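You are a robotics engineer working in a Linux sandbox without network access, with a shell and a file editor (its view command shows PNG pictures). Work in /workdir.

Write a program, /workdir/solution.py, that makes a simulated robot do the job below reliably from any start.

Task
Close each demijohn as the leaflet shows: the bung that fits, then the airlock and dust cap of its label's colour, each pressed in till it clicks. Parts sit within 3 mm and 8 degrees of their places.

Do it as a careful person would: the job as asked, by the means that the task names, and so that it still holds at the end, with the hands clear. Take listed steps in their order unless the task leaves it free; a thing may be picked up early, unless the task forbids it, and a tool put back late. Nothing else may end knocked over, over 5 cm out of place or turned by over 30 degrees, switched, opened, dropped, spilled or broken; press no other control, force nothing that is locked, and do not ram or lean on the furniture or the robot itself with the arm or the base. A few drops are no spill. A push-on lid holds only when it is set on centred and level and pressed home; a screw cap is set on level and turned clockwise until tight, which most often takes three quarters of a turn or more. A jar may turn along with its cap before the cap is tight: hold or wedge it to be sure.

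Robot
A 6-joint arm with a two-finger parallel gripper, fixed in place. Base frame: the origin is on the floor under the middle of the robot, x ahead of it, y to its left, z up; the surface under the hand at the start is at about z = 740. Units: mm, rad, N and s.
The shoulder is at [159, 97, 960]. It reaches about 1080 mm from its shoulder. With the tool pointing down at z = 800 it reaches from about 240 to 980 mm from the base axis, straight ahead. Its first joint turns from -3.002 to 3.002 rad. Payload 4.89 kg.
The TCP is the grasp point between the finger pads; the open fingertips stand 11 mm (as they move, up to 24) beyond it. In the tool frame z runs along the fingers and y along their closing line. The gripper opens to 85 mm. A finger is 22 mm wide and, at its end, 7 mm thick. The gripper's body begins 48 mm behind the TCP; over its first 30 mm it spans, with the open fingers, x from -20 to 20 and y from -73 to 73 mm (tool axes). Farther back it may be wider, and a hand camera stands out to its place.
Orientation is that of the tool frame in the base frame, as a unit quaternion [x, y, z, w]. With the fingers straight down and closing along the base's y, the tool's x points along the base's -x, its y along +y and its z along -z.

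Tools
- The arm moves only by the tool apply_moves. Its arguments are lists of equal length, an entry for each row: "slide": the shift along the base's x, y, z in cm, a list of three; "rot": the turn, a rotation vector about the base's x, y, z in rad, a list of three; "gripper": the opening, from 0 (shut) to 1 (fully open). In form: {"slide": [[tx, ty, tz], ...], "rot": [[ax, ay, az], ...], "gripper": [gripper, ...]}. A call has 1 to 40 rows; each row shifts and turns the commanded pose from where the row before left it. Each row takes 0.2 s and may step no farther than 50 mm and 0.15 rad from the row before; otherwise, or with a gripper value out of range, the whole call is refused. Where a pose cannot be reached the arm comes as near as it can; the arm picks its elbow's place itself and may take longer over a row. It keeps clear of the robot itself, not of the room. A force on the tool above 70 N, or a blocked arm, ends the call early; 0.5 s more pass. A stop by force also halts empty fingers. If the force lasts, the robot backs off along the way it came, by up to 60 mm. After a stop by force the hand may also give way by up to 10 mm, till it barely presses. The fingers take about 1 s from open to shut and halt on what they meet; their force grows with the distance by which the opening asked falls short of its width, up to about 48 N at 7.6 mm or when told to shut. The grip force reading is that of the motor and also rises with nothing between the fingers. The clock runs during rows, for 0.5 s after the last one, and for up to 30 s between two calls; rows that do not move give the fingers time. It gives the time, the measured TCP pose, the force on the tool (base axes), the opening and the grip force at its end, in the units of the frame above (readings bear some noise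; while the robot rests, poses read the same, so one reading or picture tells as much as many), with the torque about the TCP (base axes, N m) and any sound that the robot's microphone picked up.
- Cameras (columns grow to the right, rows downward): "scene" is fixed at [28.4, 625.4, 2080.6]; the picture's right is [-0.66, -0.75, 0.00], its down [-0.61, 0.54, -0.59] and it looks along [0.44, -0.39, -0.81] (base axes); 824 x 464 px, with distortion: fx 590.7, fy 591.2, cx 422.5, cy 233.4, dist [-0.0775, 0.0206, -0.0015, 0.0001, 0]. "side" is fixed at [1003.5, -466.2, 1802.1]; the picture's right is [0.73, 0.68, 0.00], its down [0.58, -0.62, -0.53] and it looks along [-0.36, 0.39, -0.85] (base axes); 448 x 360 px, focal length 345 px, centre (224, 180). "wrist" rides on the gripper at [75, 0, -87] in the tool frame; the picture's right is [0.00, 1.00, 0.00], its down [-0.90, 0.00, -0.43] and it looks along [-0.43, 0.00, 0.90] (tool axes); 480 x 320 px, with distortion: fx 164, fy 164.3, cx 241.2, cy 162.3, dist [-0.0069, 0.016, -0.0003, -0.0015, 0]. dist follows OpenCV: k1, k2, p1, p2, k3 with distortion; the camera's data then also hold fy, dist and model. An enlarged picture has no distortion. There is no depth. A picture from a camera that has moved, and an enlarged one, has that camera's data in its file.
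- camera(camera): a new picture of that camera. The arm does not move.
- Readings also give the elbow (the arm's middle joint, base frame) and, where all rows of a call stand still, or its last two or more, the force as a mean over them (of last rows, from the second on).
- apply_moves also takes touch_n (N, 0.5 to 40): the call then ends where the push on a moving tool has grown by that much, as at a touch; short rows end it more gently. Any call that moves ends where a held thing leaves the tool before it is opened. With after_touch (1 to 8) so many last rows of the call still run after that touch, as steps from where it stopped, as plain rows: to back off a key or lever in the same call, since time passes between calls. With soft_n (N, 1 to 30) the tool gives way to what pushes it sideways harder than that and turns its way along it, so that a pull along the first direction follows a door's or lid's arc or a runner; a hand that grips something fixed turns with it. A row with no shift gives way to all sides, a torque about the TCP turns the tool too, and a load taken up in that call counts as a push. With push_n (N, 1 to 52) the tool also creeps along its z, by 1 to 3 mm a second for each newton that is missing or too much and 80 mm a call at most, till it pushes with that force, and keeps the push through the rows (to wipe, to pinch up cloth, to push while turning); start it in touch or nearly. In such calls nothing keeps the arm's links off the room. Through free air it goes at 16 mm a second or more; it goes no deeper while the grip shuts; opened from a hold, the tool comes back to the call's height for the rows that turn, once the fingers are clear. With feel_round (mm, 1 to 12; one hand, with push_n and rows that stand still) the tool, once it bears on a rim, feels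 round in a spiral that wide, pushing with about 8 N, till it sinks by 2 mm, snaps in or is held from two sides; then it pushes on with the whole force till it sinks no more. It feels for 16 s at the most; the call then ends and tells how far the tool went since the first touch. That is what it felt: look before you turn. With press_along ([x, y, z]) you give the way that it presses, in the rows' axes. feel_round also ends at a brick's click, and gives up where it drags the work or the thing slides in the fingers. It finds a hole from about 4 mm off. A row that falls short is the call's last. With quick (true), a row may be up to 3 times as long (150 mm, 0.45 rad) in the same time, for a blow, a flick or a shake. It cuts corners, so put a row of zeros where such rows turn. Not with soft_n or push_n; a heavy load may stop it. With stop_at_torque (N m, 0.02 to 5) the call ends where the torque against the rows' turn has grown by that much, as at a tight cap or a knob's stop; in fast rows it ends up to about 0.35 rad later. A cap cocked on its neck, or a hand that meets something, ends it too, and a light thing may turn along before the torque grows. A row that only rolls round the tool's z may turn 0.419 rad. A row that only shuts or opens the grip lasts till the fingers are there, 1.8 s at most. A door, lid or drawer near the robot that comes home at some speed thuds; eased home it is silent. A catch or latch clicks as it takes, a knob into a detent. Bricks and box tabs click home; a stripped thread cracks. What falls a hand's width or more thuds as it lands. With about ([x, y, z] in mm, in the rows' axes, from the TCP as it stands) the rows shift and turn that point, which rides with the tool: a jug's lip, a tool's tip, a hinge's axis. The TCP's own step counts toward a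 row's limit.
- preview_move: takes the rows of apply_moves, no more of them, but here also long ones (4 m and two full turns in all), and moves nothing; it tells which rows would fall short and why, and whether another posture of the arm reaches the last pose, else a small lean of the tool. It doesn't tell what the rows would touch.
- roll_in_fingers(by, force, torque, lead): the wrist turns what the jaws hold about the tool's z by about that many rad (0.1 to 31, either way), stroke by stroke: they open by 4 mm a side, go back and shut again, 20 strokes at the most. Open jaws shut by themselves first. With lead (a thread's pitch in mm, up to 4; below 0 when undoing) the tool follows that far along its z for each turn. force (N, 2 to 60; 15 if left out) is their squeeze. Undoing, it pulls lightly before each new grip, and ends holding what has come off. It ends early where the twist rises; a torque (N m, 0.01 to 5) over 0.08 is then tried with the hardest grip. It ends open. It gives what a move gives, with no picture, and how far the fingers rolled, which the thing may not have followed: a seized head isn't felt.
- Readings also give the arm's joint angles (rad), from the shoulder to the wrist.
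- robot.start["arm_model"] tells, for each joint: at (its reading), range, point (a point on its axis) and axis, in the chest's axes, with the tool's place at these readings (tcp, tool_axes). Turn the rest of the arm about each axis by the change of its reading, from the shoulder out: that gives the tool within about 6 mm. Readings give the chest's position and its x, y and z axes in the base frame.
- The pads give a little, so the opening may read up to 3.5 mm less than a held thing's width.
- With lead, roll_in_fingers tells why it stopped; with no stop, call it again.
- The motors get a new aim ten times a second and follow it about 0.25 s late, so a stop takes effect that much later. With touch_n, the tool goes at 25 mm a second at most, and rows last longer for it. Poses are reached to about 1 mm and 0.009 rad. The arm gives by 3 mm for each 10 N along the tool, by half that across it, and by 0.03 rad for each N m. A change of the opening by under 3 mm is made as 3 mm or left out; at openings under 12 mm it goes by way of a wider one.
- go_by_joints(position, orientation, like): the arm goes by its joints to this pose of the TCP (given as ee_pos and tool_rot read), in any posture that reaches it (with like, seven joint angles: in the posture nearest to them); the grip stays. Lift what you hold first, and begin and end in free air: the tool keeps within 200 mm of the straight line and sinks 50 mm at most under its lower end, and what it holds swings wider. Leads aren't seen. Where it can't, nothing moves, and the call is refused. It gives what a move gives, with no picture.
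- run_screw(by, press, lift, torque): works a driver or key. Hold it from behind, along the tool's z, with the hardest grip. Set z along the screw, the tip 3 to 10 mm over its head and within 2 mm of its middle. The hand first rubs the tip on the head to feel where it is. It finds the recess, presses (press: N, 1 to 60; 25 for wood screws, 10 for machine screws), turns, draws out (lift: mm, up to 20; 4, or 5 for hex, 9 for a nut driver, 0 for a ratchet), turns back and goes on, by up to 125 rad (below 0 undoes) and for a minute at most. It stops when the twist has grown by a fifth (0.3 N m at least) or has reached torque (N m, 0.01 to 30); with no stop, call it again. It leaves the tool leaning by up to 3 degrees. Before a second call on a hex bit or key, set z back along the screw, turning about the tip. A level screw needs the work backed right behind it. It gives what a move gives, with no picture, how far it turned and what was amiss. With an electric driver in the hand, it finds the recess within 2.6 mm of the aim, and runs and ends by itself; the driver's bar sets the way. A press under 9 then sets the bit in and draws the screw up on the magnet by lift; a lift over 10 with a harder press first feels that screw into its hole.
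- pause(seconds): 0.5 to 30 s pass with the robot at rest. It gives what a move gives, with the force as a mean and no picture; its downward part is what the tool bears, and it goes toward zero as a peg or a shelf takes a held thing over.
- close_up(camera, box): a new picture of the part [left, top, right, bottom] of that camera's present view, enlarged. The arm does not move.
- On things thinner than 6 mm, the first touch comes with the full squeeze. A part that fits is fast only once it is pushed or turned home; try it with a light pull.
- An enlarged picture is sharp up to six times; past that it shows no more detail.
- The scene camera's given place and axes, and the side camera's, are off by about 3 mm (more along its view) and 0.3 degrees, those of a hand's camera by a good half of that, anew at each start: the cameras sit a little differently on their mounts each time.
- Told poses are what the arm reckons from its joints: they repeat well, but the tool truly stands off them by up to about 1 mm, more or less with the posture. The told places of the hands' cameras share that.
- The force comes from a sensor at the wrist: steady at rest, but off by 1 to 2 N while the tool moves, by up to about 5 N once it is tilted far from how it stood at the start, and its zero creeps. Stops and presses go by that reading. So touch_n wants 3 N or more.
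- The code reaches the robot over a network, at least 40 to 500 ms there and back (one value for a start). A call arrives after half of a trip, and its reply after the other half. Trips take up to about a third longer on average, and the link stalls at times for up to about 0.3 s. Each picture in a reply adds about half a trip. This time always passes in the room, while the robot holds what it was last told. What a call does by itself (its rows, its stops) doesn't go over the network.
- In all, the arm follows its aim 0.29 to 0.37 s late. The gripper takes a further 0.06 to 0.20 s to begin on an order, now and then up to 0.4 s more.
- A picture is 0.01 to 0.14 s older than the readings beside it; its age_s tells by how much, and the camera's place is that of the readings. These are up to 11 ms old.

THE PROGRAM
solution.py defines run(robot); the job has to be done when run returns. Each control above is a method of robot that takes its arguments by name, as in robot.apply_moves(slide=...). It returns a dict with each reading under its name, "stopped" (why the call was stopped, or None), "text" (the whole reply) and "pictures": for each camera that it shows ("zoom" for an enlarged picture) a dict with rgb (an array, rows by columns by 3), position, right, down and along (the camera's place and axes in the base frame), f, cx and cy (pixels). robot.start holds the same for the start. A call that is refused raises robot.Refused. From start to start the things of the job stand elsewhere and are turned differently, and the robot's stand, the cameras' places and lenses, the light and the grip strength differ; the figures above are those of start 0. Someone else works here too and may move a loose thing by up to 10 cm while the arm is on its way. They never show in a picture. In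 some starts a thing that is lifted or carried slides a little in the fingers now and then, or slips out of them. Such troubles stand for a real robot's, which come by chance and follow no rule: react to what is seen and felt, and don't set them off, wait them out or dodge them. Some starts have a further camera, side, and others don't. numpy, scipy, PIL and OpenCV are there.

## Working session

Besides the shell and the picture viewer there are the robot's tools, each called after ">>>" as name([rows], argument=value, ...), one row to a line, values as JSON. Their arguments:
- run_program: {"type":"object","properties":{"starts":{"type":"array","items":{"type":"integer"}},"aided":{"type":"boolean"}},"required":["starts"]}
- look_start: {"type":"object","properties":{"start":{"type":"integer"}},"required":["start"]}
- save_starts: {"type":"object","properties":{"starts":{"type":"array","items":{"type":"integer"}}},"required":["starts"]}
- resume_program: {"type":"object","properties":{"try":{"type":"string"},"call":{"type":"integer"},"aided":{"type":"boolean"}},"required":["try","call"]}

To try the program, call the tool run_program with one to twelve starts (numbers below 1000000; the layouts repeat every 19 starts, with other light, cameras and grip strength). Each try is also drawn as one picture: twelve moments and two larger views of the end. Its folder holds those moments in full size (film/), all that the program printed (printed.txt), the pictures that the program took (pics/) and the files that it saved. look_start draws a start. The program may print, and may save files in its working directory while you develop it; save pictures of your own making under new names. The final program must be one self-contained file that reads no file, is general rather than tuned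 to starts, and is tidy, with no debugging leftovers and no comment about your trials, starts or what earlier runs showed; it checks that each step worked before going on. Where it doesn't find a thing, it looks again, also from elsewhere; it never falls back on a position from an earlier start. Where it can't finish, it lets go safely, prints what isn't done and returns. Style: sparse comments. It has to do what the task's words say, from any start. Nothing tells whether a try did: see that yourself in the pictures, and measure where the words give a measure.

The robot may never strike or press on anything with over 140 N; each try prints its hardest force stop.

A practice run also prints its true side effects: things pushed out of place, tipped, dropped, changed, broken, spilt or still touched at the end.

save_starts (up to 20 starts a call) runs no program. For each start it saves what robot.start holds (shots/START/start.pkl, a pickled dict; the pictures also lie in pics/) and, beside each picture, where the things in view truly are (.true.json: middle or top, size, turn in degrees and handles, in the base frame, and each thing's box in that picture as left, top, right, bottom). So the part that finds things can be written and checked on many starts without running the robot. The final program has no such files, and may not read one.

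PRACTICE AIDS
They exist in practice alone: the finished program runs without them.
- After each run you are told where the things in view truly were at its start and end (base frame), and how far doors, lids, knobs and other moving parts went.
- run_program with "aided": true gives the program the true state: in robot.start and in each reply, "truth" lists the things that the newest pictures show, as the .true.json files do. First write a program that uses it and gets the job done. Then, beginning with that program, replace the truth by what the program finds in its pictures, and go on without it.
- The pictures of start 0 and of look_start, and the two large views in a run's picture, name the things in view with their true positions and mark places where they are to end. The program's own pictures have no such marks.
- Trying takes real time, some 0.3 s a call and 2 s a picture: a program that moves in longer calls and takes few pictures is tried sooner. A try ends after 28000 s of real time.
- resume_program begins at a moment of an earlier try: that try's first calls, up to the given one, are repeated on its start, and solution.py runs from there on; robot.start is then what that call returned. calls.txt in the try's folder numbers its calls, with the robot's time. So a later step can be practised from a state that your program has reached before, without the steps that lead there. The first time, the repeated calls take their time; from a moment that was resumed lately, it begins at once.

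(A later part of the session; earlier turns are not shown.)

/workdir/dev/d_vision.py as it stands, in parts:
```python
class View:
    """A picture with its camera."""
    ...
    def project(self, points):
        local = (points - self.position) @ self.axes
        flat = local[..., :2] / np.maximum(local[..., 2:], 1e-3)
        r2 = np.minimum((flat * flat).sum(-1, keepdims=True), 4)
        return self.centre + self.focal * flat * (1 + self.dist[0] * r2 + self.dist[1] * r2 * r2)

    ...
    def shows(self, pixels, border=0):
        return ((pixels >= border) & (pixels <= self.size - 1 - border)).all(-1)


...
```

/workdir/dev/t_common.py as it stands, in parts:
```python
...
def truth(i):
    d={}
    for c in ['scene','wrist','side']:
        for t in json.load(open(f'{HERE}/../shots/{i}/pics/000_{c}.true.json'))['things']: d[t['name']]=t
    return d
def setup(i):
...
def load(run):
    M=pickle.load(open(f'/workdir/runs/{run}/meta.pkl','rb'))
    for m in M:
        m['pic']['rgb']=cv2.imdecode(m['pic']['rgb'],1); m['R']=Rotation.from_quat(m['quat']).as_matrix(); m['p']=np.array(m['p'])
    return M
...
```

```bash
cd /workdir/dev; cat e_job.py z_aided.py; cat t_common.py show.py mont.py
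```

```text
class Job:
    def __init__(self, robot):
        self.robot = robot
        self.parts = make_parts()
        self.room = Room(self.parts)
        self.kinematics = Kinematics(robot.start)
        self.plan = Planner(self.kinematics, self.room)
        self.arm = Arm(robot, self.kinematics)
        self.eyes = Eyes(robot, self.arm)
        self.held, self.hold = None, None

    # Moving

    def travel(self, p, R):
        goal, margin = self.kinematics.inverse(p, R)
        if margin < -0.03:
            raise Trouble("a pose is out of reach")
        load = self.hold.balls(self.held) if self.held else ()
        self.arm.follow(self.plan.route(self.arm.joints, goal, self.arm.gap, load, self.held))

    def look_from_above(self, spot, height):
        """Bring the camera over a spot, or as near to that as the arm reaches."""
        out = unit((spot - self.kinematics.base) * [1, 1, 0])
        bearing = np.arctan2(out[1], out[0])
        poses = []
        for yaw, lean, short in itertools.product(np.radians(np.arange(-165, 166, 15)), np.radians([0, 12, 24, 36]),
                                                  np.arange(0, 0.9, 0.1)):
            R = turn(lean * np.cross(out, UP)) @ turn((bearing + yaw) * UP) @ TOOL_DOWN
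            camera = spot + height * (UP - short * out)
            sight = R.T @ unit(spot - camera)
            off_middle = np.hypot(np.arctan2(-sight[0], sight[2]) - 0.14, 0.6 * sight[1])
            if off_middle < 0.33:
                poses.append((camera - R @ self.eyes.mount, R, 8 * short + 2 * off_middle))
        p, R, cost = (np.array(column) for column in zip(*poses))
        q, clear, margin = self.plan.rate(p, R, np.zeros((1, 3)), FULL_GAP)
        cost = cost + self.plan.penalty(clear - 15, margin) + 0.3 * np.abs(q - self.arm.joints).max(1)
        if not np.isfinite(cost.min()):
            raise Trouble("no place to look from")
        self.arm.fingers(FULL_GAP)
        self.travel(p[np.argmin(cost)], R[np.argmin(cost)])

    # Taking and putting down

    def seat(self, part, jar):
        """Where the part's middle is when it is home."""
        return jar.rim + (jar.stack - part.sinks + part.half) * UP

    def direct_grasp(self, part, jar):
        """The best grasp from which the part can go straight into its seat: (cost, p, R, hold)."""
        best, put_cost = (np.inf,), {}
        for cost, p, R, hold in self.plan.grasps(part):
            slant = round(np.degrees(np.arctan2(-hold.axis[0], -hold.axis[2])))
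            if cost < best[0] and -40 < slant < 100:
                if slant not in put_cost:
                    put_cost[slant] = self.plan.puts(hold, self.seat(part, jar), [UP], jar)[0]
                if cost + put_cost[slant] < best[0]:
                    best = (cost + put_cost[slant], p, R, hold)
        return best

    def pick(self, part, jar=None):
        """Take the part; True if the grasp lets it go straight into the jar's seat."""
        arm = self.arm
        for _ in range(5):
            if part.centre is None:
                self.search(part)
            grasps = self.plan.grasps(part)
            if not grasps:
                raise Trouble(f"the {part.name} can't be grasped where it lies")
            direct = self.direct_grasp(part, jar) if jar else (np.inf,)
            straight = direct[0] < grasps[0][0] + 3
            _, p, R, hold = direct if straight else grasps[0]
            self.travel(p - 55 * R[:, 2], R)
            arm.fingers(hold.gap)
            centre, axis = part.centre, part.axis
            if not self.locate(part):
                part.centre = None
            elif np.linalg.norm(part.centre - centre) < 5 and part.axis @ axis > 0.99:
                break
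        else:
            raise Trouble(f"the {part.name} doesn't stay in place")
        R = swing(axis, part.axis) @ R
        p = part.centre - R @ hold.centre
        arm.reach(p - 42 * R[:, 2], R)
        if not arm.line(p, step=5, touch_n=6) and np.linalg.norm(arm.p - p) > 4:
            arm.reach(p - 55 * R[:, 2], within=4)
            raise Trouble(f"the fingers met something on the way to the {part.name}")
        hold.centre, hold.axis = arm.R.T @ (part.centre - arm.p), arm.R.T @ part.axis
        arm.fingers(0.0 if part.kind == "airlock" else 2 * part.radius - 6)
        if not self.gripping(part):
            arm.fingers(hold.gap)
            arm.reach(p - 55 * R[:, 2], within=4)
            raise Trouble(f"the fingers missed the {part.name}")
        self.held, self.hold = part, hold
        self.picked_from, part.centre = part.centre, None
        arm.reach(arm.p + 25 * UP - 20 * R[:, 2], within=4)
        return straight

    def gripping(self, part):
        return 2 * part.radius - 9 < self.arm.gap < 2 * part.radius + 4 and self.arm.squeeze > 3

    def let_go(self):
        part, self.held = self.held, None
        self.arm.fingers(self.hold.gap)
        self.arm.reach(self.arm.p - 45 * self.arm.R[:, 2], within=4)
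        return part

    def free_spots(self):
        """Places on bare table with room for the hand, the handiest first."""
        centre, along = self.room.crate
        front = np.cross(along, UP) * np.sign(np.cross(along, UP) @ (self.kinematics.base - centre))
        u, v = np.meshgrid(np.arange(-400, 401, 20), np.arange(100, 341, 20))
        spots = centre + u.reshape(-1, 1) * along + v.reshape(-1, 1) * front
        room = self.room.distance(spots + 15 * UP)
        reach = np.linalg.norm((spots - self.kinematics.base)[:, :2], axis=1)
        cost = 400 / np.maximum(room - 30, 1) + np.abs(reach - 580) / 60 + np.linalg.norm(spots - self.arm.p, axis=1) / 200
        cost[~self.room.is_table(spots)] = np.inf
        return spots[np.argsort(cost)[:np.isfinite(cost).sum()]]

    def put_down(self):
        """Set the held part down where, and in such a way that, it is easy to take again."""
        part, arm = self.held, self.arm
        self.measure_hold()
        for spot in self.free_spots()[:60:4]:
            out = unit((spot - self.kinematics.base) * [1, 1, 0])
            lying = [turn(angle * UP) @ out for angle in np.radians([0, 30, -30, 60, -60, 90, -90])]
            for axes, height in ([] if part.kind == "airlock" else [([UP], part.half)]) + [([-axis], part.radius) for axis in lying]:
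                centre = spot + height * UP
                cost, p, R = self.plan.puts(self.hold, centre, axes, near=arm.joints)
                if cost < 2.5 and self.plan.tips_clear(p, R, self.hold.gap):
                    self.travel(p + 35 * UP, R)
                    self.measure_hold()
                    R = swing(arm.R @ self.hold.axis, axes[0]) @ arm.R
                    arm.reach(centre - R @ self.hold.centre + 12 * UP, R)
                    arm.line(arm.p - 16 * UP, step=2, touch_n=3)
                    self.let_go()
                    part.centre, part.axis = centre, axes[0]
                    return
        raise Trouble(f"there is no place to put the {part.name} down")

    # Fitting

    def insert(self, part, jar):
        """Bring the held part into its seat as far as the fingers allow."""
        arm = self.arm
        cost, p, R = self.plan.puts(self.hold, self.seat(part, jar), [UP], jar, arm.joints)
        if not np.isfinite(cost):
            raise Trouble(f"the {part.name} is held so that it can't be fitted")
        self.travel(p + (part.sinks + 25) * UP - 40 * R[:, 0], R)
        mouth = self.measure_mouth(part, jar)
        self.measure_hold()
        R = swing(arm.R @ self.hold.axis, UP) @ arm.R
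        foot = self.hold.centre - part.half * self.hold.axis
        arm.reach(mouth + 22 * UP - R @ foot, R, within=3)
        arm.reach(mouth + 5 * UP - arm.R @ foot, within=0.7)
        arm.line(arm.p - (part.sinks + 8) * UP, step=2, touch_n=12)
        depth = mouth[2] - (arm.p + arm.R @ foot)[2]
        self.log("depth", part.name, round(depth, 1), arm.force)
        if depth < 4:
            arm.reach(arm.p + 30 * UP, within=4)
            raise Trouble(f"the {part.name} did not go in")

    def press(self, limit):
        """Push down in steps till a click is heard or the force is reached."""
        arm, clicks = self.arm, self.arm.clicks
        for _ in range(14):
            if arm.clicks > clicks or arm.force[2] > limit or not arm.rows([-3.5 * UP], np.zeros((1, 3))):
                break
        self.log("pressed", arm.p, arm.force, arm.clicks > clicks)

    def press_from_above(self, part, jar):
        arm = self.arm
        gap = 22.0 if part.kind == "airlock" else 13.0
        top = self.seat(part, jar) + part.half * UP
        tips = Hold(np.array([0, 0, tip_depth(gap)]), -UP, gap)
        cost, p, R = self.plan.puts(tips, top, [UP], jar, arm.joints)
        arm.fingers(gap)
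        self.travel(p + 20 * UP, R)
        arm.reach(p + 14 * UP)
        arm.line(p - 4 * UP, step=2, touch_n=5)
        self.log("touch top", arm.p - p, arm.force)
        self.press(55)
        self.log("top at", arm.p - p)
        arm.reach(p + 25 * UP, within=4)

    def mount(self, part, jar):
        for _ in range(6):
            try:
                if self.held and not self.gripping(self.held):
                    self.held = None
                if not self.held and not self.pick(part, jar):
                    self.put_down()
                    continue
                clicks = self.arm.clicks
                self.insert(part, jar)
                if part.kind == "airlock" and self.arm.clicks == clicks:
                    self.press(40)
                self.let_go()
                stack = jar.stack
                if self.arm.clicks == clicks:
                    self.press_from_above(part, jar)
                jar.stack = stack + 2 * part.half - part.sinks
                part.home = self.arm.clicks > clicks
                return
            except Trouble as why:
                print(f"{part.name}: {why}")

    def fetch_awkward(self, kind, stack, later):
        """Bring those parts to the front that the arm could not get past stacks of this height."""
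        for part in self.parts:
            if part.kind not in later or part.centre is None:
                continue
            before = [jar.stack for jar in self.room.jars]
            for jar in self.room.jars:
                jar.stack = stack
            grasps = self.plan.grasps(part)
            for jar, height in zip(self.room.jars, before):
                jar.stack = height
            if not grasps or grasps[0][0] > 2.5:
                self.log("fetching", part.name)
                for _ in range(3):
                    try:
                        if self.held and not self.gripping(self.held):
                            self.held = None
                        if not self.held:
                            self.pick(part)
                        self.put_down()
                        break
                    except Trouble as why:
                        print(f"{part.name}: {why}")

    def work(self):
        self.find_demijohns()
        self.survey()
        by_bore = sorted(self.room.jars, key=lambda jar: -jar.bore)
        by_colour = {jar.colour: jar for jar in self.room.jars}
        self.fetch_awkward("bung", 14, ("bung", "airlock", "cap"))
        for part, jar in zip([part for part in self.parts if part.kind == "bung"], by_bore):
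            self.mount(part, jar)
        self.fetch_awkward("airlock", 64, ("cap",))
        for kind in ("airlock", "cap"):
            todo = [part for part in self.parts if part.kind == kind]
            todo.sort(key=lambda part: -np.linalg.norm(part.centre - self.kinematics.base) if part.centre is not None else 0)
            for part in todo:
                self.mount(part, by_colour[part.colour])
        self.arm.reach(self.arm.p + 20 * UP, within=4)


import pickle
np.set_printoptions(precision=1, suppress=True, linewidth=160)
FRAMES={0:(705,-43,0),1:(745,95,0),2:(695,100,0),3:(697,-9,0),4:(492,421,45),5:(386,-668,-45),6:(795,0,0),7:(795,0,0),8:(527,456,45),9:(492,-491,-45),10:(631,-403,0),11:(558,-489,-45),12:(695,0,0),13:(527,-527,-45),14:(451,-597,-45),15:(668,-385,-45),16:(695,0,0),17:(795,50,0),18:(420,600,45)}
RUBBER=[(576,13),(516,341),(625,501),(663,319),(348,369),(428,-225),(607,-6),(534,395),(198,680),(536,-657),(779,-370),(584,-278),(734,330),(774,-319),(544,-672),(939,-159),(646,450),(618,3),(94,681)]
class Spy:
    def __init__(s,robot):
        s.robot=robot; s.start=robot.start; s.Refused=robot.Refused; s.meta=[]; s.tag=None; s.truth={t['name']:t for t in s.start.get('truth',[])}; s.n=0; s.last=s.start
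    def __getattr__(s,name):
        def f(**kw):
            r=getattr(s.robot,name)(**kw); s.n+=1
            if 'ee_pos' in r: s.last=r
            if r.get('pictures'):
                s.now={t['name']:t for t in r.get('truth',[])}; s.truth.update(s.now)
                s.meta.append(dict(call=s.n,tag=s.tag,truth=s.now,p=s.last['ee_pos'],quat=s.last['tool_rot'],gap=s.last['finger_gap'],pic=list(r['pictures'].values())[0]))
            if r.get('heard') or (r['stopped'] and 'touch' not in r['stopped']): print('   [%d] t=%s heard=%s stopped=%s gap=%s'%(s.n,r.get('time'),r.get('heard'),r['stopped'],r.get('finger_gap')))
            return r
        return f
def truth_pose(t):
    y,k=np.radians(t['yaw']),np.radians(t['tilt'])
    return np.array(t['centre']),np.array([np.sin(y)*np.sin(k),-np.cos(y)*np.sin(k),np.cos(k)])
class Aided(Job):
    def log(self,*a): print('   [%d]'%self.robot.n,*a)
    def ring(self,guess):
        self.robot.tag=('neck',guess); v=self.eyes.close(guess,45)
        im=v.rgb.astype(float); best=None
        g=cv2.GaussianBlur(np.clip((im[...,1]-im[...,0])/(im[...,1]+10),0,.4),(0,0),1.5)
        a=heading(np.arange(36)*np.pi/18)
        for ro in (23,20.25,17.5):
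            for span,step in ((30,1.5),(2,.25)):
                c0=guess if span>5 else c
                d=np.arange(-span,span+.01,step); C=c0+np.stack(np.meshgrid(d,d,[0.]),-1).reshape(-1,1,3)
                S=lambda r: ndimage.map_coordinates(g,np.moveaxis(v.project(C+r*a)[...,::-1],-1,0),order=1).mean(1)
                sc=S(ro-1.5)+S(ro-5)-S(ro+1.5)-S(ro-8); c=C[np.argmax(sc),0]
            if best is None or sc.max()>best[0]: best=(sc.max(),c,ro)
        return best[1]
    def find_demijohns(self):
        rb=np.array(self.robot.truth['rubber bung']['centre'][:2]); i=int(np.argmin(np.linalg.norm(np.array(RUBBER)-rb,axis=1)))
        x,y,a=FRAMES[i]; u=heading(np.radians(a+90)); v=heading(np.radians(a)); o=np.array([x,y,740.]); r=self.room
        r.crate=(o,u); r.jars=[Demijohn(o+k*125*u+196*UP,bore=b,colour=c) for k,b,c in ((1,33,'red'),(0,27,'yellow'),(-1,22,'blue'))]
        for jar in r.jars:
            self.look_from_above(jar.rim,190); jar.rim=self.ring(jar.rim)
        o=np.mean([j.rim for j in r.jars],0)-196*UP; print('carrier',o)
        for k,j in zip((1,0,-1),r.jars): j.rim=o+k*125*u+196*UP
        r.crate=(o,u); r.block=(o-310*u-30*v,v)
        Room.is_table=lambda s,p: ((p-o)@v>-350)
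        # leaflet as a crude wedge
        r.corner=o-[900,900,0]; X=r.corner+np.stack(np.meshgrid(np.arange(180),np.arange(180),np.arange(30),indexing='ij'),-1)*10.
        v0={6:176,2:175,8:160,18:205}.get(i,195); U,V,Z=(X-o)@u,(X-o)@v,X[...,2]-740
        r.free=ndimage.distance_transform_edt(~((U>60)&(U<580)&(V>v0+.5*Z)&(Z<265)))*10
    def survey(self):
        o,u=self.room.crate; v=np.cross(u,UP)
        for a,b in ((-300,-160),(-300,140),(0,160),(0,-160),(320,-160),(320,130)):
            self.look_from_above(o+a*u+b*v,470); self.robot.tag=('wide',); self.eyes.wide()
        for p in self.parts: p.centre,p.axis=truth_pose(self.robot.truth[p.name])
    def search(self,part):
        self.robot.tag=('scene',); self.robot.camera(camera='scene')
        c,a=truth_pose(self.robot.truth[part.name]); print('   search',part.name,self.robot.truth[part.name])
        self.look_from_above(c*[1,1,0]+740*UP,400); self.robot.tag=('wide',); self.eyes.wide()
        self.robot.tag=('far',part.name,c,a); self.eyes.close(c,50)
        part.centre,part.axis=truth_pose(self.robot.truth[part.name])
        if part.centre[2]>765 or part.centre[2]<735: raise SystemExit
    def locate(self,part):
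        self.robot.tag=('locate',part.name,part.centre,part.axis); self.eyes.close(part.centre,part.half+22)
        if part.name not in self.robot.now: print('   not seen',part.name); return False
        c,a=truth_pose(self.robot.now[part.name])
        if np.linalg.norm(c-part.centre)>2: print('   MOVED',part.name,part.centre,c,self.robot.now[part.name]['tilt'])
        part.centre,part.axis=c,a; return True
    def measure_hold(self):
        arm,h,part=self.arm,self.hold,self.held
        self.robot.tag=('hold',part.name,h.centre,h.axis); self.eyes.close(arm.p+arm.R@h.centre,max(part.half,part.radius)+14)
        if not self.gripping(part): raise Trouble('lost')
        t=self.robot.now[part.name]; c=arm.R.T@(np.array(t['centre'])-arm.p); tilt=np.degrees(np.arccos(np.clip((arm.R@h.axis)[2],-1,1)))
        if np.linalg.norm(c-h.centre)>1.8 or abs(tilt-t['tilt'])>1.5: print('   SLID',part.name,h.centre,'->',c,'tilt',round(tilt),'->',t['tilt'],'gap',arm.gap,arm.squeeze)
        h.centre=c
    def measure_mouth(self,part,jar):
        m=jar.rim+jar.stack*UP; self.robot.tag=('mouth',part.name,m); self.eyes.close(m-5*UP,36)
        if part.kind!='bung':
            n=[p.name for p in self.parts if p.home and p.jar is jar][-1]; t=self.robot.truth[n]; m=np.r_[t['centre'][:2],m[2]] if n in self.robot.now else m
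        part.jar=jar
        return m
def run(robot):
    spy=Spy(robot); job=Aided(spy)
    try: job.work()
    except SystemExit: print('gave up')
    finally:
        for m in spy.meta: m['pic']={**m['pic'],'rgb':cv2.imencode('.png',m['pic']['rgb'])[1]}
        pickle.dump(spy.meta,open('meta.pkl','wb'))
        print('home',[p.name for p in job.parts if p.home].__len__(),'calls',spy.n,'pics',len(spy.meta))
import pickle,json,time,sys,os
HERE=os.path.dirname(os.path.abspath(__file__))
for f in ('a_geom','b_arm','c_room','d_vision'):
    if os.path.exists(f'{HERE}/{f}.py'): exec(open(f'{HERE}/{f}.py').read())
np.set_printoptions(precision=2,suppress=True,linewidth=150)
F=pickle.load(open(HERE+'/frames.pkl','rb')); F[11]=(558,-489,-45)
def truth(i):
    d={}
    for c in ['scene','wrist','side']:
        for t in json.load(open(f'{HERE}/../shots/{i}/pics/000_{c}.true.json'))['things']: d[t['name']]=t
    return d
def setup(i):
    s=pickle.load(open(f'{HERE}/../shots/{i}/start.pkl','rb')); K=Kinematics(s)
    parts=make_parts(); room=Room(parts); T=truth(i)
    x,y,a=F[i]; u=heading(np.radians(a+90)); v=heading(np.radians(a)); o=np.array([x,y,740.])
    room.crate=(o,u); room.block=(o-310*u-30*v,v)
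    room.jars=[Demijohn(o+k*125*u+196*UP,colour=c) for k,c in ((1,'red'),(0,'yellow'),(-1,'blue'))]
    for p in parts:
        t=T[p.name]; p.centre=np.array(t['centre']); ya=np.radians(t['yaw'])
        p.axis=UP if t['tilt']<45 else np.array([np.sin(ya),-np.cos(ya),0])
    return s,K,room,parts,o,u,v
def load(run):
    M=pickle.load(open(f'/workdir/runs/{run}/meta.pkl','rb'))
    for m in M:
        m['pic']['rgb']=cv2.imdecode(m['pic']['rgb'],1); m['R']=Rotation.from_quat(m['quat']).as_matrix(); m['p']=np.array(m['p'])
    return M
def truth_pose(t):
    y,k=np.radians(t['yaw']),np.radians(t['tilt'])
    return np.array(t['centre']),np.array([np.sin(y)*np.sin(k),-np.cos(y)*np.sin(k),np.cos(k)])
def montage(ims,cols,name='m'):
    ims=list(ims)
    while len(ims)%cols: ims.append(ims[0]*0)
    cv2.imwrite(f'/workdir/my/{name}.png',np.vstack([np.hstack(ims[i:i+cols]) for i in range(0,len(ims),cols)]))
import sys,pickle,cv2,numpy as np
run=sys.argv[1]; sel=sys.argv[2]; cols=int(sys.argv[3]) if len(sys.argv)>3 else 4; w=int(sys.argv[4]) if len(sys.argv)>4 else 360
M=pickle.load(open(f'/workdir/runs/{run}/meta.pkl','rb'))
if sel=='list':
    print(' '.join(f"{i}:{m['call']}:{m['tag'][0]}" for i,m in enumerate(M))); sys.exit()
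idx=[]
for s in sel.split(','):
    if '-' in s: a,b=s.split('-'); idx+=range(int(a),int(b)+1)
    elif s.isdigit(): idx.append(int(s))
    else: idx+=[i for i,m in enumerate(M) if m['tag'][0]==s]
ims=[]
for i in idx:
    if i>=len(M): continue
    im=cv2.imdecode(M[i]['pic']['rgb'],1)[:,:,::-1]; im=cv2.resize(im,(w,w*2//3),interpolation=cv2.INTER_AREA)
    cv2.putText(im,f"{i}:{M[i]['call']} {M[i]['tag'][0]}",(4,14),0,0.45,(255,0,255),1); ims.append(im)
while len(ims)%cols: ims.append(ims[0]*0)
cv2.imwrite('/workdir/my/m.png',np.vstack([np.hstack(ims[i:i+cols]) for i in range(0,len(ims),cols)]))
import sys,cv2,numpy as np
out,cols,w=sys.argv[1],int(sys.argv[2]),int(sys.argv[3])
ims=[]
for f in sys.argv[4:]:
    im=cv2.imread(f)
    if im is None: continue
    im=cv2.resize(im,(w,int(im.shape[0]*w/im.shape[1])),interpolation=cv2.INTER_AREA)
    cv2.putText(im,f.split('/')[-1][:-4],(4,14),0,0.45,(255,0,255),1)
    ims.append(im)
h=max(i.shape[0] for i in ims)
ims=[np.pad(i,((0,h-i.shape[0]),(0,0),(0,0))) for i in ims]
while len(ims)%cols: ims.append(ims[0]*0)
cv2.imwrite(out,np.vstack([np.hstack(ims[i:i+cols]) for i in range(0,len(ims),cols)]))
```

```bash
cd /workdir; python3 dev/show.py 006_start14 list; python3 dev/show.py 006_start14 0-11 4 400; cp my/m.png my/m1.png; python3 dev/mont.py my/m2.png 3 550 shots/{0,4,5,7,10,14}/pics/000_scene.png
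```

```text
0:2:neck 1:4:neck 2:6:neck 3:8:wide 4:10:wide 5:12:wide 6:14:wide 7:16:wide 8:18:wide 9:22:locate 10:28:mouth 11:29:hold 12:48:locate 13:54:mouth 14:55:hold 15:74:locate 16:80:mouth 17:81:hold 18:103:locate 19:109:mouth 20:110:hold 21:123:locate 22:129:mouth 23:130:hold 24:146:locate 25:151:locate 26:156:locate 27:161:locate 28:166:locate 29:172:mouth 30:173:hold 31:179:mouth 32:180:hold 33:187:mouth 34:188:hold 35:213:locate 36:219:mouth 37:220:hold
```

View /workdir/my/m1.png

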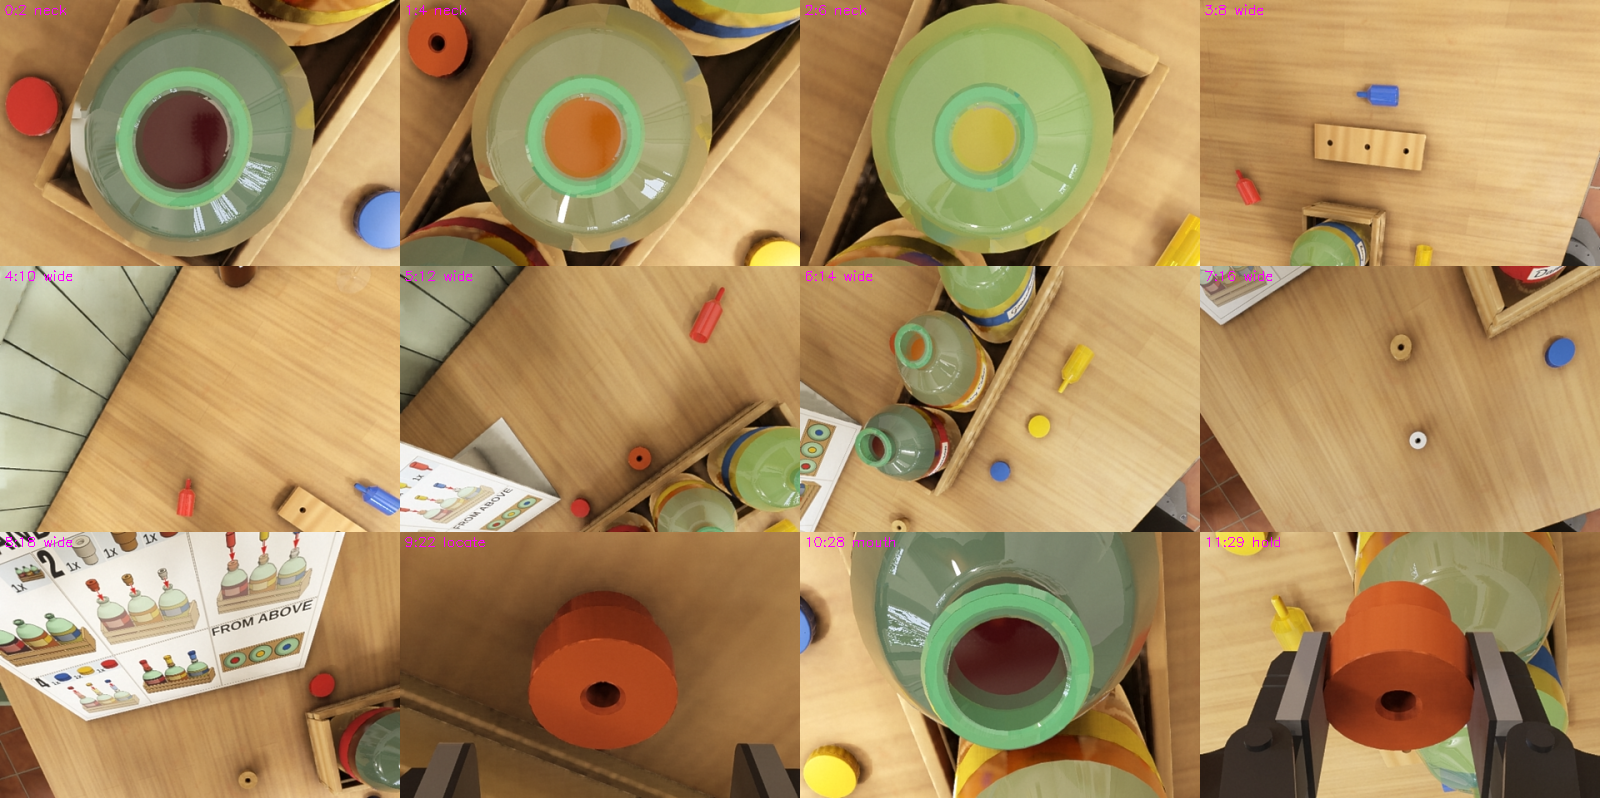

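View /workdir/my/m2.png

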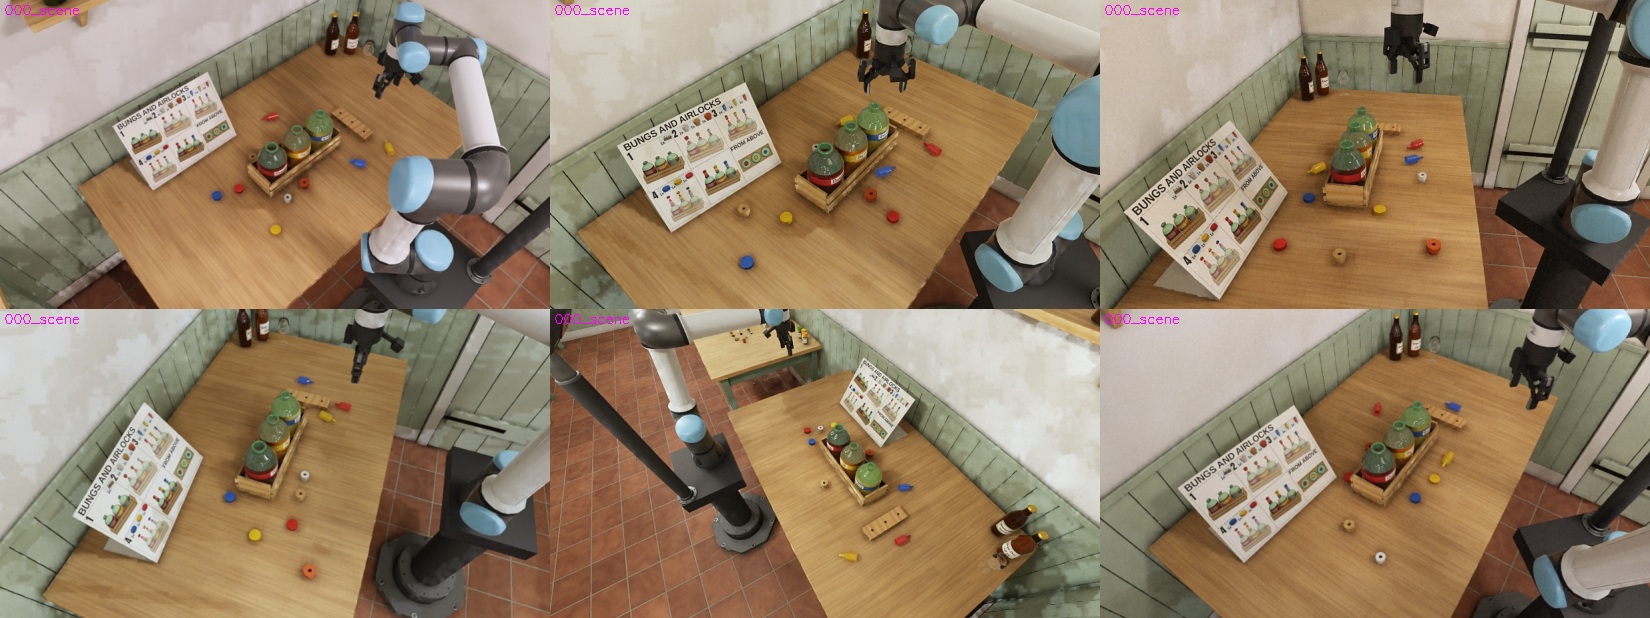

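```bash
cd /workdir; python3 dev/show.py 006_start14 12-31 5 340; cp my/m.png my/m1.png; python3 dev/mont.py my/m2.png 4 420 shots/{1,2,3,6,8,9,11,12,13,15,16,17,18}/pics/000_scene.png; ls shots/0 shots/0/pics; cat shots/0/pics/000_scene.true.json | head -c 1500; ls runs/006_start14 runs/006_start14/film
```

```text
shots/0:
pics
start.pkl

shots/0/pics:
000_scene.json
000_scene.png
000_scene.true.json
000_side.json
000_side.png
000_side.true.json
000_wrist.json
000_wrist.png
000_wrist.true.json
{"time_s": 0.0, "things": [{"name": "rubber bung", "centre": [576.0, 13.0, 755.0], "size": [40.0, 38.0, 30.0], "yaw": 133.0, "tilt": 0, "foot_top_z": [740.0, 770.0], "box": [448, 267, 464, 284]}, {"name": "cork bung", "centre": [806.0, 86.0, 755.0], "size": [35.0, 33.0, 30.0], "yaw": 73.0, "tilt": 0, "foot_top_z": [740.0, 770.0], "box": [372, 230, 385, 244]}, {"name": "silicone bung", "centre": [570.0, 106.0, 755.0], "size": [29.0, 28.0, 30.0], "yaw": -140.0, "tilt": 0, "foot_top_z": [740.0, 770.0], "box": [425, 291, 437, 305]}, {"name": "red airlock", "centre": [931.0, -111.0, 756.0], "size": [32.0, 31.0, 70.0], "yaw": -22.0, "tilt": 90, "foot_top_z": [740.0, 771.0], "box": [392, 168, 416, 182]}, {"name": "yellow airlock", "centre": [474.0, -381.0, 756.0], "size": [32.0, 31.0, 70.0], "yaw": -116.0, "tilt": 90, "foot_top_z": [740.0, 771.0], "box": [576, 210, 593, 233]}, {"name": "blue airlock", "centre": [508.0, -219.0, 756.0], "size": [32.0, 31.0, 70.0], "yaw": -57.0, "tilt": 90, "foot_top_z": [740.0, 771.0], "box": [522, 238, 548, 252]}, {"name": "red dust cap", "centre": [734.0, 215.0, 747.0], "size": [38.0, 38.0, 14.0], "yaw": -22.0, "tilt": 0, "foot_top_z": [740.0, 754.0], "box": [351, 276, 365, 290]}, {"name": "yellow dust cap", "centre": [505.0, 224.0, 747.0], "size": [38.0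, 38.0, 14.0], "yaw": -173.0, "tilt": 0, "foot_top_z": [740.0, 754.0], "box": [405, 337, 421, 354]}, {"name": "blue dust cap", "centre": [765.0, 300.0, 747.0], "size": [38.0, 38.0, 14.0], "yaw": -113runs/006_start14:
calls.txt
film
film.png
meta.pkl
pics
printed.txt
solution.py

runs/006_start14/film:
00_0s.png
01_28s.png
02_54s.png
03_79s.png
04_113s.png
05_134s.png
06_167s.png
07_198s.png
08_254s.png
09_319s.png
10_374s.png
11_464s.png
```

View /workdir/my/m1.png

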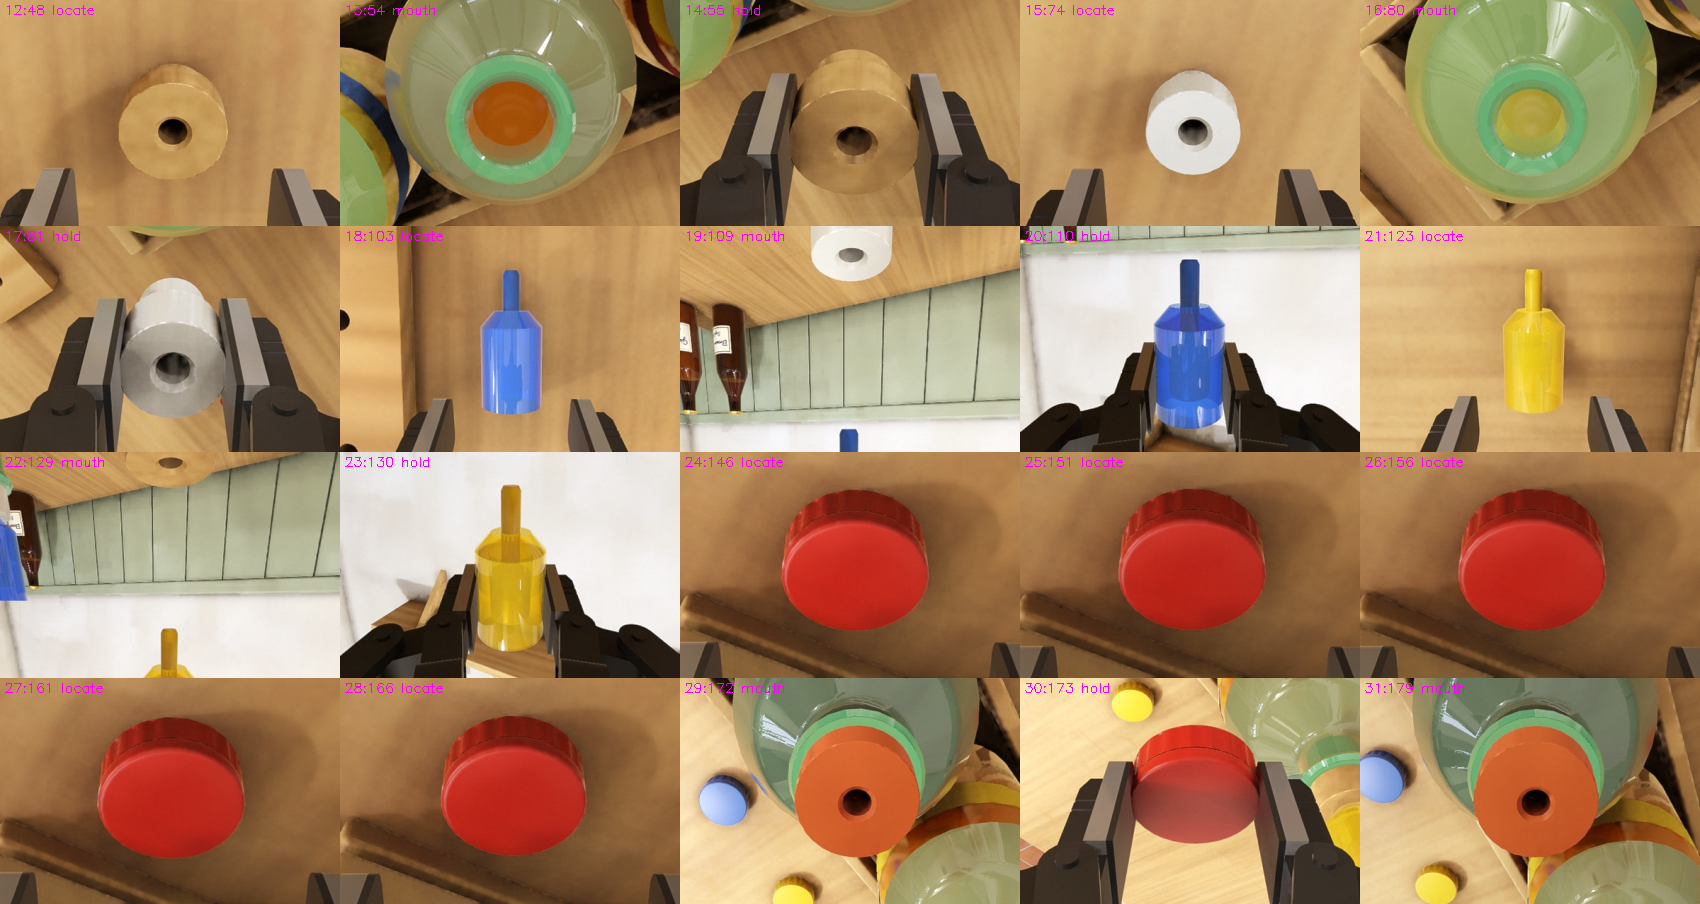

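View /workdir/my/m2.png

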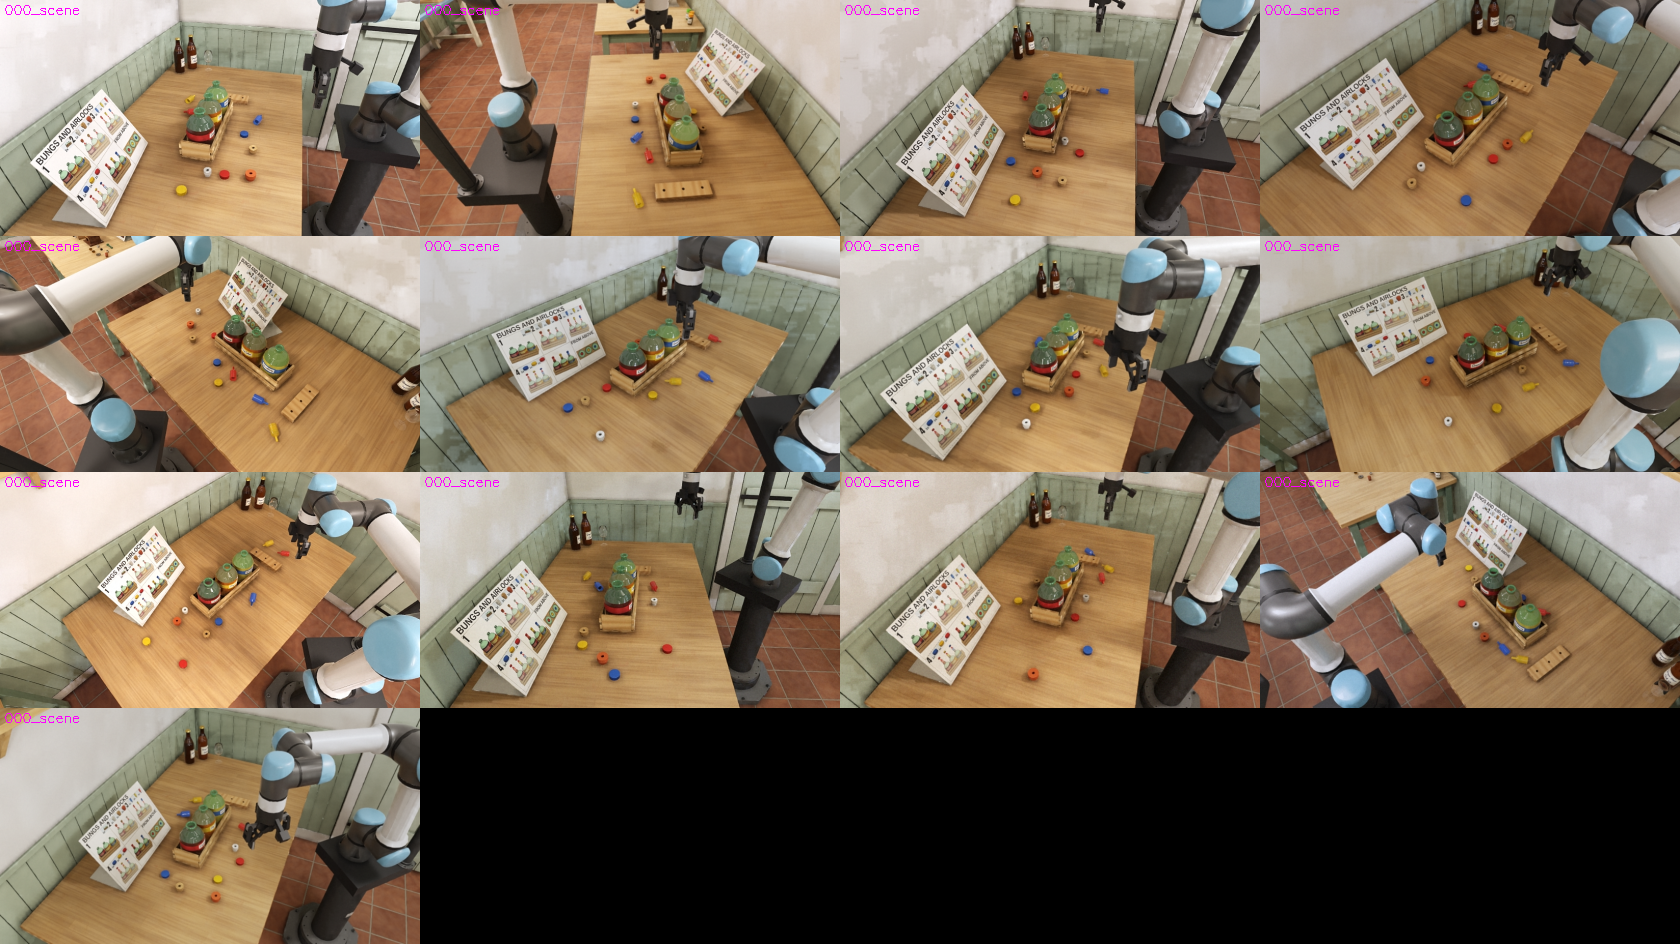

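```bash
cd /workdir/dev; cat > t_col.py <<'E'
from t_common import *
print(sorted({n for i in range(19) for n in truth(i)}))
print(json.load(open('../shots/0/pics/000_scene.true.json')).keys())
for i in range(19):
    s,K,room,parts,o,u,v=setup(i)
    out=f'{i:2d} '
    for c,pic in s['pictures'].items():
        V=View(pic); P=o+np.array([[a,b] for a in range(-400,401,20) for b in range(-280,-100,20)])@np.array([u,v])
        px=V.project(P); ok=V.shows(px)&((P-V.position)@V.axes[:,2]>0); px=px[ok].astype(int)
        if len(px)<20: out+=f' {c}: -'; continue
        col=np.median(V.rgb[px[:,1],px[:,0]],0); hsv=cv2.cvtColor(np.uint8([[col]]),cv2.COLOR_RGB2HSV)[0,0]
        out+=f' {c}{V.size} {col.astype(int)} h{hsv[0]*2} s{hsv[1]}'
    print(out, s['ee_pos'])
E
python3 t_col.py
```

```text
['airlock block', 'blue airlock', 'blue dust cap', 'cork bung', 'demijohn carrier', 'red airlock', 'red dust cap', 'rubber bung', 'silicone bung', 'yellow airlock', 'yellow dust cap']
dict_keys(['time_s', 'things'])
 0  scene[824 464] [162 118  74] h30 s139 wrist[480 320] [203 162 106] h34 s122 side[448 360] [184 146  99] h34 s118 [483.0, -240.1, 1179.8]
 1  scene[824 464] [199 156 107] h32 s118 wrist[480 320] [218 188 143] h36 s88 side[448 360] [171 139 100] h32 s106 [351.8, 335.0, 1112.1]
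 2  scene[824 464] [194 150  98] h32 s126 wrist[480 320] [209 170 109] h36 s122 side[448 360] [191 143  86] h32 s140 [585.8, 134.6, 1128.3]
 3  scene[824 464] [166 124  79] h32 s134 wrist[480 320] [174 142 100] h34 s108 side[448 360] [160 119  77] h30 s132 [516.2, -231.5, 1153.7]
 4  scene[824 464] [160 120  71] h34 s142 wrist[480 320] [190 159 107] h38 s111 side[448 360] [163 123  74] h34 s139 [437.9, 345.0, 1110.0]
 5  scene[824 464] [171 124  72] h32 s148 wrist[480 320] [187 154  98] h38 s121 side[448 360] [175 132  77] h34 s143 [387.3, -420.7, 1184.8]
 6  scene[824 464] [157 115  71] h30 s140 wrist[480 320] [180 138  85] h34 s135 side[448 360] [130  97  60] h32 s137 [522.6, -60.3, 1136.0]
 7  scene[824 464] [158 122  76] h34 s132 wrist[480 320] [202 157  98] h34 s131 side[448 360] [165 132  83] h36 s127 [557.3, -59.1, 1160.6]
 8  scene[824 464] [186 138  83] h32 s141 wrist[480 320] [186 146  93] h34 s127 side[448 360] [168 126  76] h32 s140 [251.8, 424.0, 1157.7]
 9  scene[824 464] [169 133  86] h34 s125 wrist[480 320] [176 145 100] h36 s110 side[448 360] [163 125  81] h32 s128 [435.0, -244.6, 1113.6]
10  scene[824 464] [187 148  92] h36 s130 wrist[480 320] [210 177 119] h38 s111 side[448 360] [167 136  89] h36 s119 [610.2, 175.0, 1111.3]
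11  scene[824 464] [171 130  80] h32 s136 wrist[480 320] [182 147  95] h36 s122 side[448 360] [181 144  92] h36 s125 [584.7, 32.8, 1124.3]
12  scene[824 464] [147 110  64] h34 s144 wrist[480 320] [183 148  95] h36 s123 side[448 360] [162 122  72] h34 s142 [546.4, -125.6, 1176.6]
13  scene[824 464] [202 149  92] h32 s139 wrist[480 320] [188 150  98] h34 s122 side[448 360] [174 128  77] h32 s142 [260.0, -469.4, 1127.8]
14  scene[824 464] [165 122  74] h32 s141 wrist[480 320] [217 178 117] h36 s118 side[448 360] [148 115  71] h34 s133 [200.6, -386.7, 1187.6]
15  scene[824 464] [171 130  81] h32 s134 wrist[480 320] [201 156  95] h34 s134 side[448 360] [178 133  82] h32 s138 [298.8, -346.4, 1101.6]
16  scene[824 464] [173 128  76] h32 s143 wrist[480 320] [208 160 103] h32 s129 side[448 360] [173 124  75] h30 s144 [533.9, -171.4, 1118.4]
17  scene[824 464] [163 127  86] h32 s120 wrist[480 320] [192 151 101] h32 s121 side[448 360] [171 135  89] h34 s122 [524.1, 199.3, 1173.9]
18  scene[824 464] [172 134  85] h34 s129 wrist[480 320] [219 185 124] h38 s111 side[448 360] [175 141  88] h36 s127 [-12.2, 560.5, 1159.0]
```

>>> save_starts(starts=[19,20,21,22,23,24,25,26,27,28,29,30,31,32,33,34,35,36,37])

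```text
shots/19: start.pkl, pics/000_scene.true.json, pics/000_wrist.true.json, pics/000_side.true.json
shots/20: start.pkl, pics/000_scene.true.json, pics/000_wrist.true.json, pics/000_side.true.json
shots/21: start.pkl, pics/000_scene.true.json, pics/000_wrist.true.json, pics/000_side.true.json
shots/22: start.pkl, pics/000_scene.true.json, pics/000_wrist.true.json, pics/000_side.true.json
shots/23: start.pkl, pics/000_scene.true.json, pics/000_wrist.true.json, pics/000_side.true.json
shots/24: start.pkl, pics/000_scene.true.json, pics/000_wrist.true.json, pics/000_side.true.json
shots/25: start.pkl, pics/000_scene.true.json, pics/000_wrist.true.json, pics/000_side.true.json
shots/26: start.pkl, pics/000_scene.true.json, pics/000_wrist.true.json, pics/000_side.true.json
shots/27: start.pkl, pics/000_scene.true.json, pics/000_wrist.true.json, pics/000_side.true.json
shots/28: start.pkl, pics/000_scene.true.json, pics/000_wrist.true.json, pics/000_side.true.json
shots/29: start.pkl, pics/000_scene.true.json, pics/000_wrist.true.json, pics/000_side.true.json
shots/30: start.pkl, pics/000_scene.true.json, pics/000_wrist.true.json, pics/000_side.true.json
shots/31: start.pkl, pics/000_scene.true.json, pics/000_wrist.true.json, pics/000_side.true.json
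shots/32: start.pkl, pics/000_scene.true.json, pics/000_wrist.true.json, pics/000_side.true.json
shots/33: start.pkl, pics/000_scene.true.json, pics/000_wrist.true.json, pics/000_side.true.json
shots/34: start.pkl, pics/000_scene.true.json, pics/000_wrist.true.json, pics/000_side.true.json
shots/35: start.pkl, pics/000_scene.true.json, pics/000_wrist.true.json, pics/000_side.true.json
shots/36: start.pkl, pics/000_scene.true.json, pics/000_wrist.true.json, pics/000_side.true.json
shots/37: start.pkl, pics/000_scene.true.json, pics/000_wrist.true.json, pics/000_side.true.json
```

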